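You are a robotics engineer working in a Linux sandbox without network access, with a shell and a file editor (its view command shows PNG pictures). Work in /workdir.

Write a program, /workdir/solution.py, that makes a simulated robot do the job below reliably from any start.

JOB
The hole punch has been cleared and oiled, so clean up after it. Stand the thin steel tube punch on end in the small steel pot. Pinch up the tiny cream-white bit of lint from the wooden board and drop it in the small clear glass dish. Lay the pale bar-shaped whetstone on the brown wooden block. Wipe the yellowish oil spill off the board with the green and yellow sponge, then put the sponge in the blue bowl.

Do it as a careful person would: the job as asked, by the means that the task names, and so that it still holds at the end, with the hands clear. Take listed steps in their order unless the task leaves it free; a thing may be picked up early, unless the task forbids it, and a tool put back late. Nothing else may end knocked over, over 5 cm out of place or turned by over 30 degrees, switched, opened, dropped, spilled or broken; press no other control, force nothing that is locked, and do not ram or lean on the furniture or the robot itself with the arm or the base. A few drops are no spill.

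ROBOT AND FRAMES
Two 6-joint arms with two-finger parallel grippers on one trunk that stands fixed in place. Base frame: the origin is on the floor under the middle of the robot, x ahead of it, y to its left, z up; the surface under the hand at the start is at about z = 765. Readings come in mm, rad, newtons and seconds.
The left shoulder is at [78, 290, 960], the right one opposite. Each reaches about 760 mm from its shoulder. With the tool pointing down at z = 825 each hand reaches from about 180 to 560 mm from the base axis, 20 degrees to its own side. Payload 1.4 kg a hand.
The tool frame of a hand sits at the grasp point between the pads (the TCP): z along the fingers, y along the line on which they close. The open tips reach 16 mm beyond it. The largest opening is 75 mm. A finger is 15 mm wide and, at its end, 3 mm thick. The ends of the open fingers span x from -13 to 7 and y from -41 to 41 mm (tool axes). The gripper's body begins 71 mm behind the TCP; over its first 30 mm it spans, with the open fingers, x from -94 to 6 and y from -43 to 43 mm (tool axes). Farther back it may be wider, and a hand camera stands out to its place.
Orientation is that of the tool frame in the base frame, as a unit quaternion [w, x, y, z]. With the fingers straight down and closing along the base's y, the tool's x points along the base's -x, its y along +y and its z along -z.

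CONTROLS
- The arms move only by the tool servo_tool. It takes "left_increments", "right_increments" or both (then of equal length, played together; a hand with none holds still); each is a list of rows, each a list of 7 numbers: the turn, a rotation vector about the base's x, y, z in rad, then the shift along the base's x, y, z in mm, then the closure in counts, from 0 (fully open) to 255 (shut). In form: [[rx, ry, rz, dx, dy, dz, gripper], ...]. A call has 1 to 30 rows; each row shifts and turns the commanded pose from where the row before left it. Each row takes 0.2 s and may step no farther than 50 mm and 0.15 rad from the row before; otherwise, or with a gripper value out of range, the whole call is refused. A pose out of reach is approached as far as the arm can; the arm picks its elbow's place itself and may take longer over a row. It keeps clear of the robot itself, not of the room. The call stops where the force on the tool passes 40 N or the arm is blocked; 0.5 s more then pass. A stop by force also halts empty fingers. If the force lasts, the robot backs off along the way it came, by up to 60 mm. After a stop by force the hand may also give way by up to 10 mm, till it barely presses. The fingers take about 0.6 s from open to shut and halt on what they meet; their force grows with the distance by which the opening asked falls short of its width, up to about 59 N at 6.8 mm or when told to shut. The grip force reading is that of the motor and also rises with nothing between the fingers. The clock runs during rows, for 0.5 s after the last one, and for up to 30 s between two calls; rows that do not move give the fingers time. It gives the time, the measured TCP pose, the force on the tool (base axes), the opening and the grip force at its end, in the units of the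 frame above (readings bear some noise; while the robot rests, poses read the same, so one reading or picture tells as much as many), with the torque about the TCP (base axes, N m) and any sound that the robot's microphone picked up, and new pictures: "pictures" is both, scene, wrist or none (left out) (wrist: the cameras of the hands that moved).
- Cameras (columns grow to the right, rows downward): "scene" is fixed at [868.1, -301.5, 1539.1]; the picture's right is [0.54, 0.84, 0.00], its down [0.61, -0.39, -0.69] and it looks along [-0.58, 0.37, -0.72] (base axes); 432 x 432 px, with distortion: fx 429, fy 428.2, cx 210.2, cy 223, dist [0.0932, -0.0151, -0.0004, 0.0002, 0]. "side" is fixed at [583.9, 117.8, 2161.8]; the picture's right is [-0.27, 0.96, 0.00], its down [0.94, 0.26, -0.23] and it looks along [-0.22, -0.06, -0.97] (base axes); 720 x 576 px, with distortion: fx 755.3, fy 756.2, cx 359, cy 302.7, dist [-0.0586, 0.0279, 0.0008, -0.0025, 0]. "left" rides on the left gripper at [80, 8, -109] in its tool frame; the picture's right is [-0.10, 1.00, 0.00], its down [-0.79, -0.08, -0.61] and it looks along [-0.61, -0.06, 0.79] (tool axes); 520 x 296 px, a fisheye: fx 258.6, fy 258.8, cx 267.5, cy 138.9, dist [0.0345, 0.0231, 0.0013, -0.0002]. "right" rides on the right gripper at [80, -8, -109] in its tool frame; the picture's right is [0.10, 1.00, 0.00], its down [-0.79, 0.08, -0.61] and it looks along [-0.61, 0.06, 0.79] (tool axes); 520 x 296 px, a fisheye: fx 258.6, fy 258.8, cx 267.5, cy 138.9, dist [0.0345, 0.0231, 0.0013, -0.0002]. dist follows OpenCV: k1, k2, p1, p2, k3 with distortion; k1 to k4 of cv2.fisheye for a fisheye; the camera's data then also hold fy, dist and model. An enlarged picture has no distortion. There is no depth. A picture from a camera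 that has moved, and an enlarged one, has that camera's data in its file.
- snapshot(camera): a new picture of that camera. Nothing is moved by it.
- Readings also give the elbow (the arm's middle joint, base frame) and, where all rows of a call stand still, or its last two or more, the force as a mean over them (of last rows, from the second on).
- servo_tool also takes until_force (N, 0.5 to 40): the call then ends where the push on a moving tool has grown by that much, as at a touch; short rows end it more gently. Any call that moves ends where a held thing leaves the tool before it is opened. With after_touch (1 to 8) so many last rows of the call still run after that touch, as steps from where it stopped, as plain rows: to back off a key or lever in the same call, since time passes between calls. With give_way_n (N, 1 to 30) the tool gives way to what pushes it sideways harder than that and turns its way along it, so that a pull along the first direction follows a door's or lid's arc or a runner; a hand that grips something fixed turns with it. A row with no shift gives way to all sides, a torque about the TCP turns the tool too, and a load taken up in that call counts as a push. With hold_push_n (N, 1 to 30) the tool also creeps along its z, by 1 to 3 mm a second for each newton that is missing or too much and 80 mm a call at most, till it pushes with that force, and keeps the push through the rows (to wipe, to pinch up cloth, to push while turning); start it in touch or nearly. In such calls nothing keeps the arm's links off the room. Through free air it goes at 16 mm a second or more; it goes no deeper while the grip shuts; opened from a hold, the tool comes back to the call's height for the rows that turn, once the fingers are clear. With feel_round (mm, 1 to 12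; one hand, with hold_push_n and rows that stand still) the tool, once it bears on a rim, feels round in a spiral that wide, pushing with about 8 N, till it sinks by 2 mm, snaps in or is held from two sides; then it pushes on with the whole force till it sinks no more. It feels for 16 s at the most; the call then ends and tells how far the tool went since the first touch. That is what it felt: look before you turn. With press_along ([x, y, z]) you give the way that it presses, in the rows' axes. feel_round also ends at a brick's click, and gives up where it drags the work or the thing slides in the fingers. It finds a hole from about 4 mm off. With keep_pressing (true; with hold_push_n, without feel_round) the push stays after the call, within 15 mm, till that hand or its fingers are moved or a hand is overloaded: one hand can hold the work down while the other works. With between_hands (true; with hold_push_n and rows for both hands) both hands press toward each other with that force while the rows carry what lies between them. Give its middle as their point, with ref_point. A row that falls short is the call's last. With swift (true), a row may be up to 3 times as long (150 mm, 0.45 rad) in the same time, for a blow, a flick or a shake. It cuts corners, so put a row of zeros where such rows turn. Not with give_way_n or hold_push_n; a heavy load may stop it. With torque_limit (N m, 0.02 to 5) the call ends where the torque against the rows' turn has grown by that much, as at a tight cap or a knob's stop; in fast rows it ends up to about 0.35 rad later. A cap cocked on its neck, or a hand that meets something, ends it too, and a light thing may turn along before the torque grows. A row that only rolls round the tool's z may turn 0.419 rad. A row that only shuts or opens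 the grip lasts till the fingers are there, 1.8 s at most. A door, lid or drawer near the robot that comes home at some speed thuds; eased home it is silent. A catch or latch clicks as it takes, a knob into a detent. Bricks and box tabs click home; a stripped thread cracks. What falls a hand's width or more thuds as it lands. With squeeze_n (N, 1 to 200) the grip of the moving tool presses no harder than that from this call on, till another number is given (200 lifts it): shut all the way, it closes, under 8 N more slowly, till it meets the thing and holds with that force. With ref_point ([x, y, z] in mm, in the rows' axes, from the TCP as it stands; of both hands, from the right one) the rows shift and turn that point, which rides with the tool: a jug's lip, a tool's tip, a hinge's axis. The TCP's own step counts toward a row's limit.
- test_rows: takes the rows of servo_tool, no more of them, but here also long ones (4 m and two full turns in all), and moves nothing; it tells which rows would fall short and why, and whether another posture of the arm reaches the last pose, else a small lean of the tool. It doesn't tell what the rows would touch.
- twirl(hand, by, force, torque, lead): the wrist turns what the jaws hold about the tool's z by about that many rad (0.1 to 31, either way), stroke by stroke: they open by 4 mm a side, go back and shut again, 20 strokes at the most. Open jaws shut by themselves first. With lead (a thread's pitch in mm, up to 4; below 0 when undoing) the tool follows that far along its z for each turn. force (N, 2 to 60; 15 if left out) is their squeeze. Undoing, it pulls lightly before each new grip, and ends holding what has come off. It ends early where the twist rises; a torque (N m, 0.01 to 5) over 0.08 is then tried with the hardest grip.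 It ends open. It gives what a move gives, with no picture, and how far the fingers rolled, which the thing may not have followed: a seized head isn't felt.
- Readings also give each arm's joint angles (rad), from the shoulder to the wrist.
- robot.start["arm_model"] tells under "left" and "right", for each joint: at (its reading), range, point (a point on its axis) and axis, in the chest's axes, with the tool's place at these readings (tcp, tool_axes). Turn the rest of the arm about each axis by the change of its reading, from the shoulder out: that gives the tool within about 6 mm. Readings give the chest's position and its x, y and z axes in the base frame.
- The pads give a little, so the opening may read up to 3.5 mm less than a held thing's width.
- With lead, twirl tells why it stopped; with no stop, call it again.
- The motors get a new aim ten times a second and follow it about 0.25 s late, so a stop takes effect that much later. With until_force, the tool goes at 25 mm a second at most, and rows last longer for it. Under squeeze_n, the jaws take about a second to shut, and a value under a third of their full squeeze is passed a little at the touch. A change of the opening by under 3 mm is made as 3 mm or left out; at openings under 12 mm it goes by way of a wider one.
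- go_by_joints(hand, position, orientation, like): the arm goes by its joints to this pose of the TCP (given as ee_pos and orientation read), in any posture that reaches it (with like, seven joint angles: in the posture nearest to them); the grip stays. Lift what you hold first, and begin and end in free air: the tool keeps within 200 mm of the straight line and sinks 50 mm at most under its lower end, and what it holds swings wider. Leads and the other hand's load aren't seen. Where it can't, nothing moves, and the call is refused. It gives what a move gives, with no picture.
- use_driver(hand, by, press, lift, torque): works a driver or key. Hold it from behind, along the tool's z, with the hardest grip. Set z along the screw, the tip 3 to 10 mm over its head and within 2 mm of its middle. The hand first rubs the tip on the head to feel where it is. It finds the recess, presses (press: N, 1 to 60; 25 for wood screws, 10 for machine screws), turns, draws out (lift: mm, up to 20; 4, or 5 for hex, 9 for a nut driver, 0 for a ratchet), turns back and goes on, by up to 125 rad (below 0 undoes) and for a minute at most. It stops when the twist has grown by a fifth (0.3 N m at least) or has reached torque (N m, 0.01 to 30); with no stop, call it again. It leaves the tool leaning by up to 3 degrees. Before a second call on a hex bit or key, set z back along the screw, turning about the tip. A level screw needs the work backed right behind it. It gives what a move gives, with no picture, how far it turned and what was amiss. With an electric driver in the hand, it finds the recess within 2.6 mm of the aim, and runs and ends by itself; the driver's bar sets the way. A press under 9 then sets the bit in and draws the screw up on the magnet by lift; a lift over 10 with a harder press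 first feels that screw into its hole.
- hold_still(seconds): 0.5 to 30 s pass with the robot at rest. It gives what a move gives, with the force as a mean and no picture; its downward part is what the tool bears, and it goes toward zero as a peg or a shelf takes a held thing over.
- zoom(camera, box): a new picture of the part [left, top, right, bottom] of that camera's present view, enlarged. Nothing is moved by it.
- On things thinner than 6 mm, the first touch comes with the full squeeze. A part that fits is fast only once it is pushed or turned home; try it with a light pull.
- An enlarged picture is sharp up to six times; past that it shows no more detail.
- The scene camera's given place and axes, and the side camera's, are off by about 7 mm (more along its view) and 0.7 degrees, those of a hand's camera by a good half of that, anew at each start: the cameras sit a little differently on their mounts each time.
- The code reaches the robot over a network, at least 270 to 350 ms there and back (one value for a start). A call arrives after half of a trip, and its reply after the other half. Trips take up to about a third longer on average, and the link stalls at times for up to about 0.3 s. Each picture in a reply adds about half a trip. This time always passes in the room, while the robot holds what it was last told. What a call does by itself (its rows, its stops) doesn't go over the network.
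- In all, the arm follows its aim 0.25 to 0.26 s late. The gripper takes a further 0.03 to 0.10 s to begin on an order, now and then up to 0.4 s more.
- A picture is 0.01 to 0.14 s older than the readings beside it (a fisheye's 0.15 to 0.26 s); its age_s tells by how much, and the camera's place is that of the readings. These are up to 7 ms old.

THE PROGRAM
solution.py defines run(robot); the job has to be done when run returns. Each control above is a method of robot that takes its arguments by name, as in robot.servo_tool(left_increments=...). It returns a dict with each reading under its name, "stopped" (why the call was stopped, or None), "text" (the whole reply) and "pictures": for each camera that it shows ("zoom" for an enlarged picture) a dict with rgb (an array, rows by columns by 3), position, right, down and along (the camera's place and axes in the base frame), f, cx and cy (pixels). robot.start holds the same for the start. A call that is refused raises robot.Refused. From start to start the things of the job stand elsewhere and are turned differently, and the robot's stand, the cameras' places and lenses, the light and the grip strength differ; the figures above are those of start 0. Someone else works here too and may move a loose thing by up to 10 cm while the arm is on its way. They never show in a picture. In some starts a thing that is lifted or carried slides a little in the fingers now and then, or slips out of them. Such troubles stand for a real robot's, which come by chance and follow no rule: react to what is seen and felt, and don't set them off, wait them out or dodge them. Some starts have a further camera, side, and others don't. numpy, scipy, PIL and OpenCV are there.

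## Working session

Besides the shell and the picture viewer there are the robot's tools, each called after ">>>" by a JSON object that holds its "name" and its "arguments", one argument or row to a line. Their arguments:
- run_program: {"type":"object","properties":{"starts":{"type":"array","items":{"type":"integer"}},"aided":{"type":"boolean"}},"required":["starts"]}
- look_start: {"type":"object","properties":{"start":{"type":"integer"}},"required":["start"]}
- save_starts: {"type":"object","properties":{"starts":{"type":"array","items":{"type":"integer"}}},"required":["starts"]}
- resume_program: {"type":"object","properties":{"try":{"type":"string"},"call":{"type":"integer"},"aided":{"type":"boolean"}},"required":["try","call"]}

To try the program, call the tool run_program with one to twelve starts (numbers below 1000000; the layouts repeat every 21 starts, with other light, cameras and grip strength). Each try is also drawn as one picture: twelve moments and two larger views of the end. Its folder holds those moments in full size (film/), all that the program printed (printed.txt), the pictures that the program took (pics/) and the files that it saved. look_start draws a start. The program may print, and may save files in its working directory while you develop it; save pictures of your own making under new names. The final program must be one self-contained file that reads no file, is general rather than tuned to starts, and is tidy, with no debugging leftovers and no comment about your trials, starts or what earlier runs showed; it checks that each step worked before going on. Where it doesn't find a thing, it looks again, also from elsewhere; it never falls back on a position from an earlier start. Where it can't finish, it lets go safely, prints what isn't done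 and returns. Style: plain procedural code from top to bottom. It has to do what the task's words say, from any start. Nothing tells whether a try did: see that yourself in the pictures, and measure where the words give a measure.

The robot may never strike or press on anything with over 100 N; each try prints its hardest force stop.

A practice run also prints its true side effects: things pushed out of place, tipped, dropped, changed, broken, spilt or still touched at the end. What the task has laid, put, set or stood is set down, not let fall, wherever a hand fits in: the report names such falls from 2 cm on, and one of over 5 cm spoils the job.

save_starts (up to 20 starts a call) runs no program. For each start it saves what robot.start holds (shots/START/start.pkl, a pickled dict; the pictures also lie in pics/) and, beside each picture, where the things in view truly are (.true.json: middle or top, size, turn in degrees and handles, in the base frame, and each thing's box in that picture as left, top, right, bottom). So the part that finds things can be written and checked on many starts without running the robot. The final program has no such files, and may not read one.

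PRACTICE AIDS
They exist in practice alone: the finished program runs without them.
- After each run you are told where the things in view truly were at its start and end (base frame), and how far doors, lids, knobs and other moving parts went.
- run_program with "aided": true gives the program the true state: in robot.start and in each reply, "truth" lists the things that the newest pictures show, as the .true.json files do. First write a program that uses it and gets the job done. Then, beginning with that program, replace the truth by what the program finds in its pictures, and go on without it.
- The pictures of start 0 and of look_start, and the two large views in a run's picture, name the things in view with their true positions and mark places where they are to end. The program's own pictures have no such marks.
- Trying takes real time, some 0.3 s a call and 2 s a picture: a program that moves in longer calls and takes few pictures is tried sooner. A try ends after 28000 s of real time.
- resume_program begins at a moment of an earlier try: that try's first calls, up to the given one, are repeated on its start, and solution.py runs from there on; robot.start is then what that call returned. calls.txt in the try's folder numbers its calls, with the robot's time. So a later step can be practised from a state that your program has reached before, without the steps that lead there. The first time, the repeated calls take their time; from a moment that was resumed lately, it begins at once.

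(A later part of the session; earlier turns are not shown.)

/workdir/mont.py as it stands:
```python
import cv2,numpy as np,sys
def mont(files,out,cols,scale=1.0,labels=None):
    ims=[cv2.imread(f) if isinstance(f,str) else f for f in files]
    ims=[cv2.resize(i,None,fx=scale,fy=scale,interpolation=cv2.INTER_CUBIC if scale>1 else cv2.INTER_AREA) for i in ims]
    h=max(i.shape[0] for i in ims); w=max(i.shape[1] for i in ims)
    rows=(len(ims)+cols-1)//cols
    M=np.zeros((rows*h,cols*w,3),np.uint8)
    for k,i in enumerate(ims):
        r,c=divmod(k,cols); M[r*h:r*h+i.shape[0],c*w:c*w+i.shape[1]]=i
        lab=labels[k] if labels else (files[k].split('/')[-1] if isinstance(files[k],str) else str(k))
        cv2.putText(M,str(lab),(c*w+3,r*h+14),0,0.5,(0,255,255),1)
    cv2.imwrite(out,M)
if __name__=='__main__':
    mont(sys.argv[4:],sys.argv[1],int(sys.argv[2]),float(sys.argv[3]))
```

View /workdir/v/a.png

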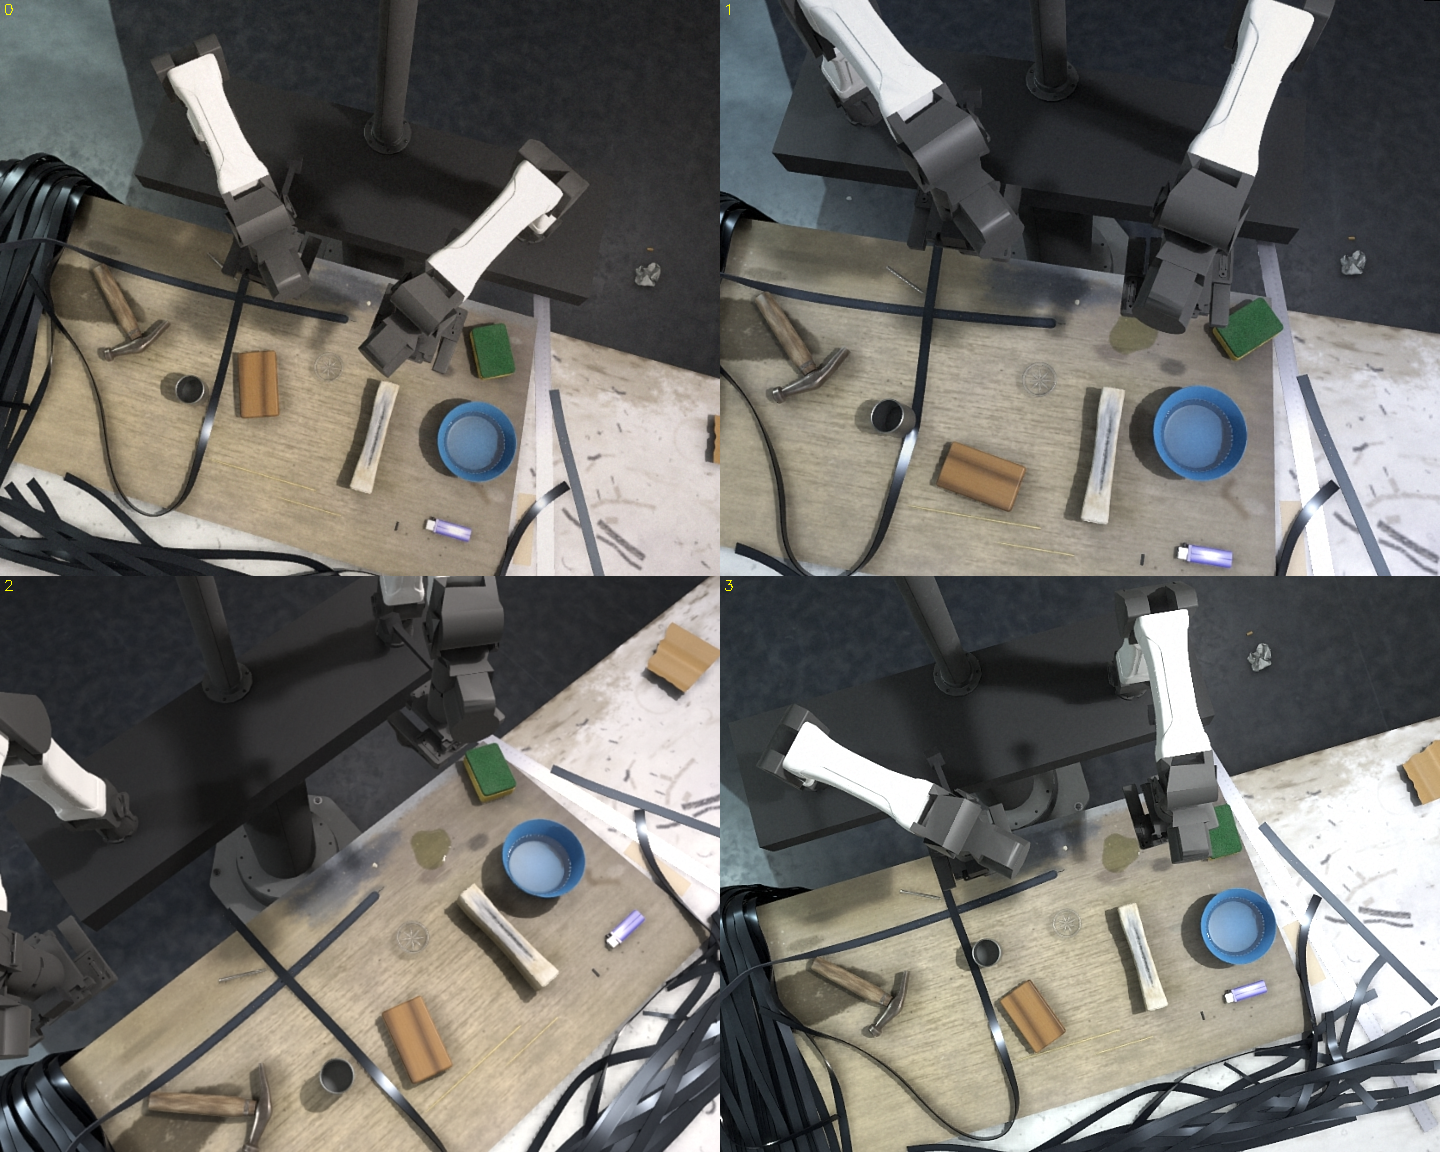

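View /workdir/v/b.png

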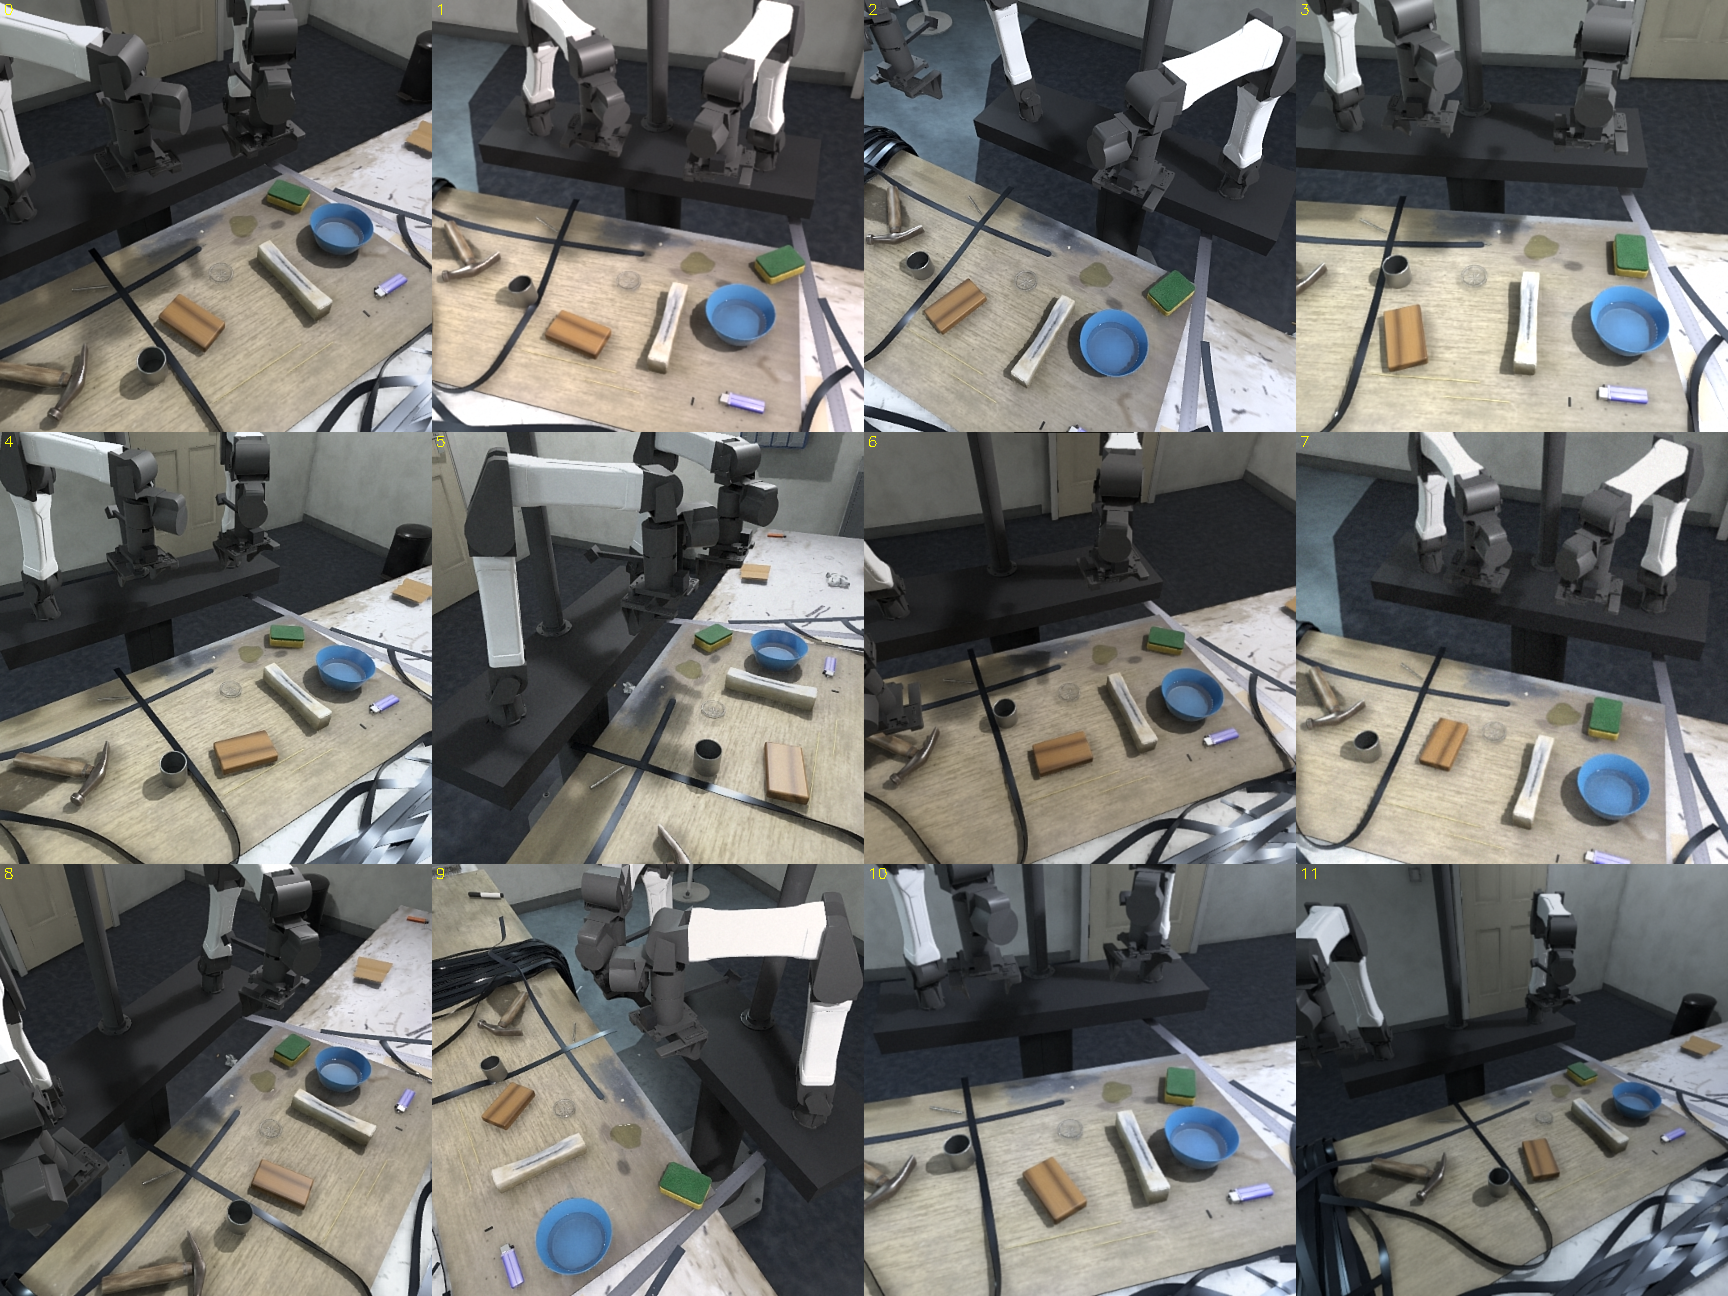

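View /workdir/v/c.png

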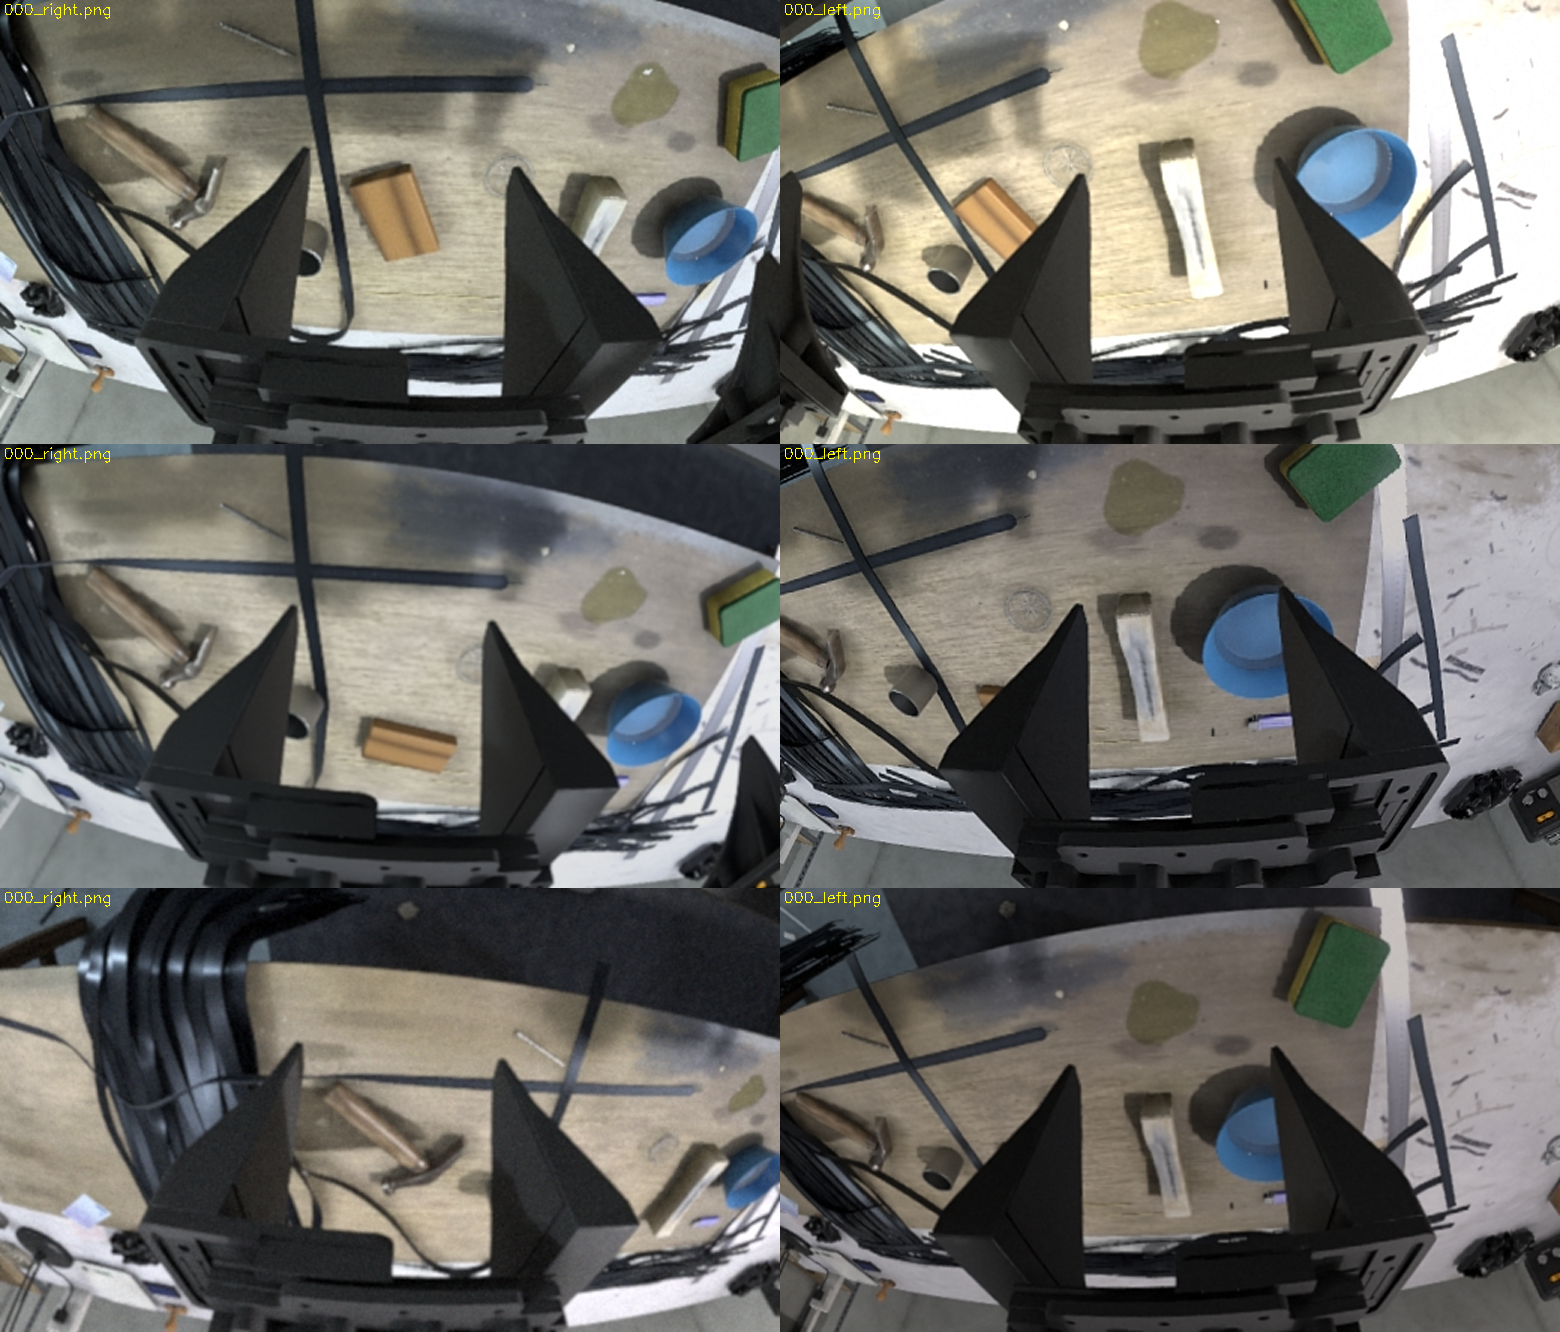

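```bash
cd /workdir; cat > solution.py <<'E'
import numpy as np, cv2, pickle, time
from scipy.spatial.transform import Rotation as Rot
def proj(c,P):
    d=np.asarray(P,float)-c['position']; x,y,z=d@c['right'],d@c['down'],d@c['along']
    return c['cx']+c['f']*x/z, c['cy']+c['f']*y/z
def run(robot):
    s=robot.start
    T={t['name']:t for t in (s['truth']['things'] if isinstance(s['truth'],dict) else s['truth'])}
    print(type(s['truth']), list(T))
    D=np.array(T['glass dish']['centre'])
    log=[]
    r=robot.servo_tool(left_increments=[[0,0,0,0,30,5,0]]*10,right_increments=[[0,0,0,0,-30,5,0]]*10,pictures='both')
    print(r['text']); log.append(r)
    pts={'lint':D+[-125,30,-7],'oil':D+[-105,140,-7]}
    for n in ['fine hole punch','tool pot','glass dish','whetstone','burnishing block','sponge','water bowl']: pts[n]=T[n]['centre']
    for n,P in pts.items():
        for cam in ['side','scene']:
            c=s['pictures'][cam]; u,v=proj(c,P)
            h=(130 if n in('whetstone','water bowl','burnishing block') else 70)*c['f']/np.linalg.norm(np.array(P)-c['position'])
            t0=time.time()
            try:
                r=robot.zoom(camera=cam,box=[int(u-h),int(v-h),int(u+h),int(v+h)])
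            except robot.Refused as e:
                print('refused',e); continue
            z=r['pictures']['zoom']
            print(n,cam,[int(u-h),int(v-h),int(u+h),int(v+h)],z['rgb'].shape,{k:w for k,w in z.items() if k!='rgb'},time.time()-t0, r.get('t'))
            if n=='lint': print(r['text'], r.get('truth'), r.keys())
            log.append(r)
    r=robot.zoom(camera='scene',box=[0,0,432,432]); print(r['pictures']['zoom']['rgb'].shape)
    r=robot.zoom(camera='left',box=[0,0,520,296]); print(r['pictures']['zoom']['rgb'].shape,{k:w for k,w in r['pictures']['zoom'].items() if k!='rgb'})
    r=robot.zoom(camera='left',box=[160,20,380,180]); print(r['pictures']['zoom']['rgb'].shape,{k:w for k,w in r['pictures']['zoom'].items() if k!='rgb'})
    pickle.dump(log,open('log.pkl','wb'))
E
```

```text
(no output)
```

>>> {"name": "run_program", "arguments": {
  "starts": [0],
  "aided": true
}}

```text
start 0: the program ran to its end; ended at 12 s after 22 calls; force stops 0; side effects: sponge was laid on the spill, not wiped over it; picture: runs/003_start0/film.png
truly, at the start (base frame, mm): fine hole punch middle [268.0, -240.0, 768.0], turned 64.0 degrees; tool pot middle [512.0, -213.0, 790.0], turned -179.0 degrees; glass dish middle [400.0, 13.0, 774.0], turned -90.0 degrees; whetstone middle [499.0, 130.0, 788.0], turned 0.0 degrees; burnishing block middle [466.0, -103.0, 776.0], turned 20.0 degrees; sponge middle [289.0, 298.0, 781.0]; water bowl middle [460.0, 305.0, 793.0], turned -153.0 degrees; looped strap middle [509.0, -283.0, 773.0], its own corners [[160.0, -205.0, 763.0], [385.0, -581.0, 791.0], [666.0, -327.0, 765.0], [667.0, -163.0, 766.0]], 96% lying open; cobbler's hammer middle [401.0, -398.0, 778.0], turned 47.0 degrees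; leather scrap middle [640.0, 210.0, 766.0], turned -90.0 degrees; lighter middle [620.0, 300.0, 770.0], turned -90.0 degrees; steel rule middle [484.0, 448.0, 762.0], turned 14.0 degrees; short skewer middle [650.0, 50.0, 766.0], turned -90.0 degrees; oily skewer middle [620.0, -50.0, 766.0], turned -90.0 degrees
truly, at the end (base frame, mm): fine hole punch middle [268.0, -240.0, 768.0], turned 64.0 degrees; tool pot middle [512.0, -213.0, 790.0], turned -179.0 degrees; glass dish middle [400.0, 13.0, 774.0], turned -90.0 degrees; whetstone middle [499.0, 130.0, 788.0], turned 0.0 degrees; burnishing block middle [466.0, -103.0, 776.0], turned 20.0 degrees; sponge middle [289.0, 298.0, 781.0]; water bowl middle [460.0, 305.0, 793.0], turned -153.0 degrees; cobbler's hammer middle [401.0, -398.0, 778.0], turned 47.0 degrees; steel rule middle [484.0, 448.0, 762.0], turned 14.0 degrees; stitched belt middle [315.0, -470.0, 775.0], its own corners [[294.0, 16.0, 766.0], [250.0, -966.0, 770.0], [366.0, -743.0, 779.0], [330.0, -316.0, 766.0]], 100% lying open; looped strap middle [509.0, -283.0, 773.0], its own corners [[160.0, -205.0, 763.0], [385.0, -581.0, 791.0], [666.0, -327.0, 765.0], [667.0, -163.0, 766.0]], 96% lying open; gas lever middle [609.0, 269.0, 770.0], slid to -0.0 (shut 0.0, open 3.0); spark wheel middle [616.0, 263.0, 770.0], turned to -0.0 degrees (shut 0.0, open 360.0); lighter middle [620.0, 300.0, 770.0], turned -90.0 degrees; scrap of card middle [583.0, 434.0, 760.0], its own corners [[519.0, 441.0, 760.0], [524.0, 408.0, 760.0], [648.0, 427.0, 760.0], [642.0, 460.0, 760.0]], 100% lying open; pattern strip middle [536.0, 536.0, 761.0], its own corners [[742.0, 657.0, 761.0], [320.0, 438.0, 762.0], [378.0, 442.0, 762.0], [751.0, 640.0, 761.0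]], 100% lying open
truly, parts that move: gas lever slides from 0 (shut) to 3 (open) mm: -0 at the start, -0 to -0 on the way, -0 at the end; spark wheel turns from 0 (shut) to 360 (open) degrees: -0 at the start, -0 to -0 on the way, -0 at the end
3882, -0.6888]), 'along': array([-0.5817,  0.3688, -0.725 ]), 'f': 1564.2, 'cx': -63.4, 'cy': 7.2, 'age_s': 0.05} 1.7362992763519287 None
burnishing block side [190, 312, 330, 451] (579, 720, 3) {'position': array([ 583.9,  117.8, 2161.8]), 'right': array([-0.2676,  0.9635,  0.    ]), 'down': array([ 0.9385,  0.2607, -0.2265]), 'along': array([-0.2182, -0.0606, -0.974 ]), 'f': 3135.8, 'cx': 771.9, 'cy': -38.4, 'age_s': 0.044} 1.857511281967163 None
burnishing block scene [123, 260, 249, 386] (432, 432, 3) {'position': array([ 868.1, -301.5, 1539.1]), 'right': array([0.5354, 0.8446, 0.    ]), 'down': array([ 0.6123, -0.3882, -0.6888]), 'along': array([-0.5817,  0.3688, -0.725 ]), 'f': 1476.1, 'cx': 298.6, 'cy': -125.2, 'age_s': 0.023} 1.748915672302246 None
sponge side [458, 310, 532, 384] (579, 720, 3) {'position': array([ 583.9,  117.8, 2161.8]), 'right': array([-0.2676,  0.9635,  0.    ]), 'down': array([ 0.9385,  0.2607, -0.2265]), 'along': array([-0.2182, -0.0606, -0.974 ]), 'f': 5881.8, 'cx': -703.9, 'cy': -56.5, 'age_s': 0.05} 2.492910861968994 None
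sponge scene [259, 171, 312, 224] (432, 432, 3) {'position': array([ 868.1, -301.5, 1539.1]), 'right': array([0.5354, 0.8446, 0.    ]), 'down': array([ 0.6123, -0.3882, -0.6888]), 'along': array([-0.5817,  0.3688, -0.725 ]), 'f': 3495.6, 'cx': -395.1, 'cy': 423.4, 'age_s': 0.053} 1.845154047012329 None
water bowl side [407, 367, 549, 509] (579, 720, 3) {'position': array([ 583.9,  117.8, 2161.8]), 'right': array([-0.2676,  0.9635,  0.    ]), 'down': array([ 0.9385,  0.2607, -0.2265]), 'along': array([-0.2182, -0.0606, -0.974 ]), 'f': 3047.1, 'cx': -124.2, 'cy': -259.4, 'age_s': 0.047} 2.211573362350464 None
water bowl scene [282, 181, 389, 288] (432, 432, 3) {'position': array([ 868.1, -301.5, 1539.1]), 'right': array([0.5354, 0.8446, 0.    ]), 'down': array([ 0.6123, -0.3882, -0.6888]), 'along': array([-0.5817,  0.3688, -0.725 ]), 'f': 1735.9, 'cx': -285.0, 'cy': 169.6, 'age_s': 0.026} 1.5352787971496582 None
(432, 432, 3)
(520, 520, 3) {'position': array([ 223.3,  300.1, 1143.7]), 'right': array([0.0966, 0.9952, 0.015 ]), 'down': array([ 0.787 , -0.0856,  0.611 ]), 'along': array([ 0.6094, -0.0472, -0.7914]), 'f': 157.5, 'cx': 274.0, 'cy': 248.0, 'age_s': 0.209}
(520, 520, 3) {'position': array([ 223.3,  300.1, 1143.7]), 'right': array([0.0966, 0.9952, 0.015 ]), 'down': array([ 0.7869, -0.0856,  0.611 ]), 'along': array([ 0.6094, -0.0472, -0.7914]), 'f': 540.7, 'cx': 253.2, 'cy': 354.8, 'age_s': 0.224}
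```

```bash
cd /workdir; R=runs/003_start0; ls $R $R/pics | head -80; head -c 5000 $R/printed.txt; cat $R/calls.txt | head -30; python3 mont.py v/a.png 3 0.8 $(ls $R/pics/*zoom*.png | head -18 | awk 'NR%2==1'); python3 mont.py v/b.png 5 0.8 $(ls $R/pics/*zoom*.png | head -18 | awk 'NR%2==0')
```

```text
runs/003_start0:
calls.txt
film
film.png
log.pkl
pics
printed.txt
solution.py

runs/003_start0/pics:
000_left.json
000_left.png
000_right.json
000_right.png
000_scene.json
000_scene.png
000_side.json
000_side.png
001_left.json
001_left.png
001_right.json
001_right.png
001_scene.json
001_scene.png
002_zoom.json
002_zoom.png
003_zoom.json
003_zoom.png
004_zoom.json
004_zoom.png
005_zoom.json
005_zoom.png
006_zoom.json
006_zoom.png
007_zoom.json
007_zoom.png
008_zoom.json
008_zoom.png
009_zoom.json
009_zoom.png
010_zoom.json
010_zoom.png
011_zoom.json
011_zoom.png
012_zoom.json
012_zoom.png
014_zoom.json
014_zoom.png
015_zoom.json
015_zoom.png
016_zoom.json
016_zoom.png
017_zoom.json
017_zoom.png
018_zoom.json
018_zoom.png
019_zoom.json
019_zoom.png
020_zoom.json
020_zoom.png
021_zoom.json
021_zoom.png
022_zoom.json
022_zoom.png
023_zoom.json
023_zoom.png
<class 'list'> ['fine hole punch', 'tool pot', 'glass dish', 'whetstone', 'burnishing block', 'sponge', 'water bowl', 'looped strap', "cobbler's hammer", 'leather scrap', 'lighter', 'steel rule', 'short skewer', 'oily skewer']
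t: 1.7
left_ee_pos: [304.4, 293.3, 1032.4]
left_orientation: [-0.001, -0.001, 1.0, 0.007]
left_contact_force: [0.3, -1.6, -1.2]
left_torque: [0.03, -0.02, 0.06]
left_width: 75.0
left_grasp_force: 0.1
left_joint angles: [0.03, 0.08, 0.0, 1.532, 1.529, 1.585, 0.031]
left_elbow: [100.8, 299.1, 1223.1]
right_ee_pos: [260.4, -234.9, 1034.3]
right_orientation: [0.004, 0.0, 1.0, -0.003]
right_contact_force: [0.4, 0.9, -0.9]
right_torque: [-0.04, -0.03, 0.0]
right_width: 75.0
right_grasp_force: 0.1
right_joint angles: [0.267, -0.059, 0.0, 1.665, 1.529, 1.58, 0.267]
right_elbow: [64.0, -299.0, 1224.2]
right hand out of reach, approached as far as the arm can: row 5 (row 5: joint 4 at its end (1 is at the shoulder); short by 11.0 mm and 0.0 rad)
left joints allow a turn about the tool's z of: [0.0, 0.0]
right joints allow a turn about the tool's z of: [0.698, -1.396]
chest position: [-0.0, -0.0, 960.0]
chest axes: [[1.0, 0.0, 0.0], [0.0, 1.0, 0.0], [0.0, 0.0, 1.0]]
lint side [327, 269, 401, 343] (579, 720, 3) {'position': array([ 583.9,  117.8, 2161.8]), 'right': array([-0.2676,  0.9635,  0.    ]), 'down': array([ 0.9385,  0.2607, -0.2265]), 'along': array([-0.2182, -0.0606, -0.974 ]), 'f': 5909.3, 'cx': 320.8, 'cy': 263.2, 'age_s': 0.044} 2.247239828109741 None
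7.82 times; it has an f, cx and cy of its own [{'name': 'fine hole punch', 'centre': [268.0, -240.0, 768.0], 'size': [78.0, 6.0, 7.0], 'yaw': 64.0, 'tilt': 30, 'foot_top_z': [764.0, 772.0]}, {'name': 'tool pot', 'centre': [512.0, -213.0, 790.0], 'size': [52.0, 52.0, 50.0], 'yaw': -179.0, 'tilt': 0, 'foot_top_z': [765.0, 815.0]}, {'name': 'bit of lint', 'centre': [260.0, 50.0, 767.0], 'size': [8.0, 9.0, 4.0], 'yaw': -90.0, 'tilt': 6, 'foot_top_z': [764.0, 769.0]}, {'name': 'glass dish', 'centre': [400.0, 13.0, 774.0], 'size': [55.0, 54.0, 17.0], 'yaw': -90.0, 'tilt': 0, 'foot_top_z': [765.0, 782.0]}, {'name': 'whetstone', 'centre': [499.0, 130.0, 788.0], 'size': [199.0, 40.0, 45.0], 'yaw': 0.0, 'tilt': 0, 'foot_top_z': [765.0, 810.0]}, {'name': 'burnishing block', 'centre': [466.0, -103.0, 776.0], 'size': [120.0, 70.0, 22.0], 'yaw': 20.0, 'tilt': 0, 'foot_top_z': [765.0, 787.0]}, {'name': 'sponge', 'centre': [289.0, 298.0, 781.0], 'corners': [[342.0, 291.0, 794.0], [316.0, 345.0, 768.0], [236.0, 305.0, 768.0], [262.0, 251.0, 782.0]], 'top_z': 797.0}, {'name': 'water bowl', 'centre': [460.0, 305.0, 793.0], 'size': [140.0, 136.0, 56.0], 'yaw': -153.0, 'tilt': 0, 'foot_top_z': [765.0, 821.0]}, {'name': "cobbler's hammer", 'centre': [401.0, -398.0, 778.0], 'size': [190.0, 135.0, 27.0], 'yaw': 47.0, 'tilt': 1, 'foot_top_z': [763.0, 792.0]}, {'name': 'steel rule', 'centre': [484.0, 448.0, 762.0], 'size': [1000.0, 31.0, 1.0], 'yaw': 14.0, 'tilt': 1, 'foot_top_z': [758.0, 765.0]}, {'name': 'stitched belt', 'centre': [315.0, -470.0, 775.0], 'corners': [[310.0, 18.0, 766.0], [298.0, 21.0, 766.0], [250.0, -966.0, 770.0], [266.0, -969.0, 766.0]], 'top_z': 805.0, 'own_corners': [[294.0, 16.0, 766.0], [250.0, -966.0, 770.0], [366.0, -743.0, 779.0], [330.0, -316.0, 766.0]], 'lies_open':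 1.0}, {'name': 'looped strap', 'centre': [509.0, -283.0, 773.0], 'corners': [[741.0, -245.0, 784.0], [681.0, -165.0, 765.0], [159.0, -189.0, 763.0], [397.0, -590.0, 783.0]], 'top_z': 797.0, 'own_corners': [[160.0, -205.0, 763.0], [385.0, -581.0, 791.0], [666.0, -327.0, 765.0], [667.0, -163.0, 766.0]], 'lies_open': 0.96}, {'name': 'lighter', 'centre': [620.0, 300.0, 770.0], 'size': [80.0, 24.0, 11.0], 'yaw': -90.0, 'tilt': 0, 'foot_top_z': [765.0, 776.0]}, {'name': 'scrap of card', 'centre': [583.0, 434.0, 760.0], 'corners': [[648.0, 427.0, 760.0], [642.0, 460.0, 760.0], [519.0, 441.0, 760.0], [524.0, 408.0, 760.0]], 'top_z': 760.0, 'own_corners': [[519.0, 441.0, 760.0], [524.0, 408.0, 760.0], [648.0, 427.0, 760.0], [642.0, 460.0, 760.0]], 'lies_open': 1.0}, {'name': 'pattern strip', 'centre': [536.0, 536.0, 761.0], 'corners': [[751.0, 640.0, 761.0], [742.0, 657.0, 761.0], [320.0, 438.0, 762.0], [327.0, 420.0, 763.0]], 'top_z': 763.0, 'own_corners': [[742.0, 657.0, 761.0], [320.0, 438.0, 762.0], [378.0, 442.0, 762.0], [751.0, 640.0, 761.0]], 'lies_open': 1.0}, {'name': 'leather scrap', 'centre': [640.0, 210.0, 766.0], 'size': [4.0, 16.0, 2.0], 'yaw': -90.0, 'tilt': 0, 'foot_top_z': [765.0, 767.0]}] dict_keys(['stopped', 'text', '7.82 times; it has an f, cx and cy of its own', 'truth', 'pictures'])
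lint scene [170, 208, 228, 266] (432, 432, 3) {'position': array([ 868.1, -301.5, 1539.1]), 'right': array([0.5354, 0.8446, 0.    ]), 'down': array([ 0.6123, -0.3882, -0.6888]), 'along': array([-0.5817,  0.3688, -0.725 ]), 'f': 3191.0, 'cx': 299.0, 'cy': 111.6, 'age_s': 0.023} 1.820852279663086 None
7.44 times; it has an f, cx and cy of its own [{'name': 'fine hole punch', 'cen1 1.7 s servo_tool
2 2.5 s zoom
3 2.9 s zoom
4 3.4 s zoom
5 3.8 s zoom
6 4.2 s zoom
7 4.7 s zoom
8 5.2 s zoom
9 5.6 s zoom
10 6.1 s zoom
11 6.5 s zoom
12 7.0 s zoom
13 7.4 s zoom
14 7.9 s zoom
15 8.3 s zoom
16 8.8 s zoom
17 9.2 s zoom
18 9.7 s zoom
19 10.1 s zoom
20 10.6 s zoom
21 11.0 s zoom
22 11.5 s zoom
```

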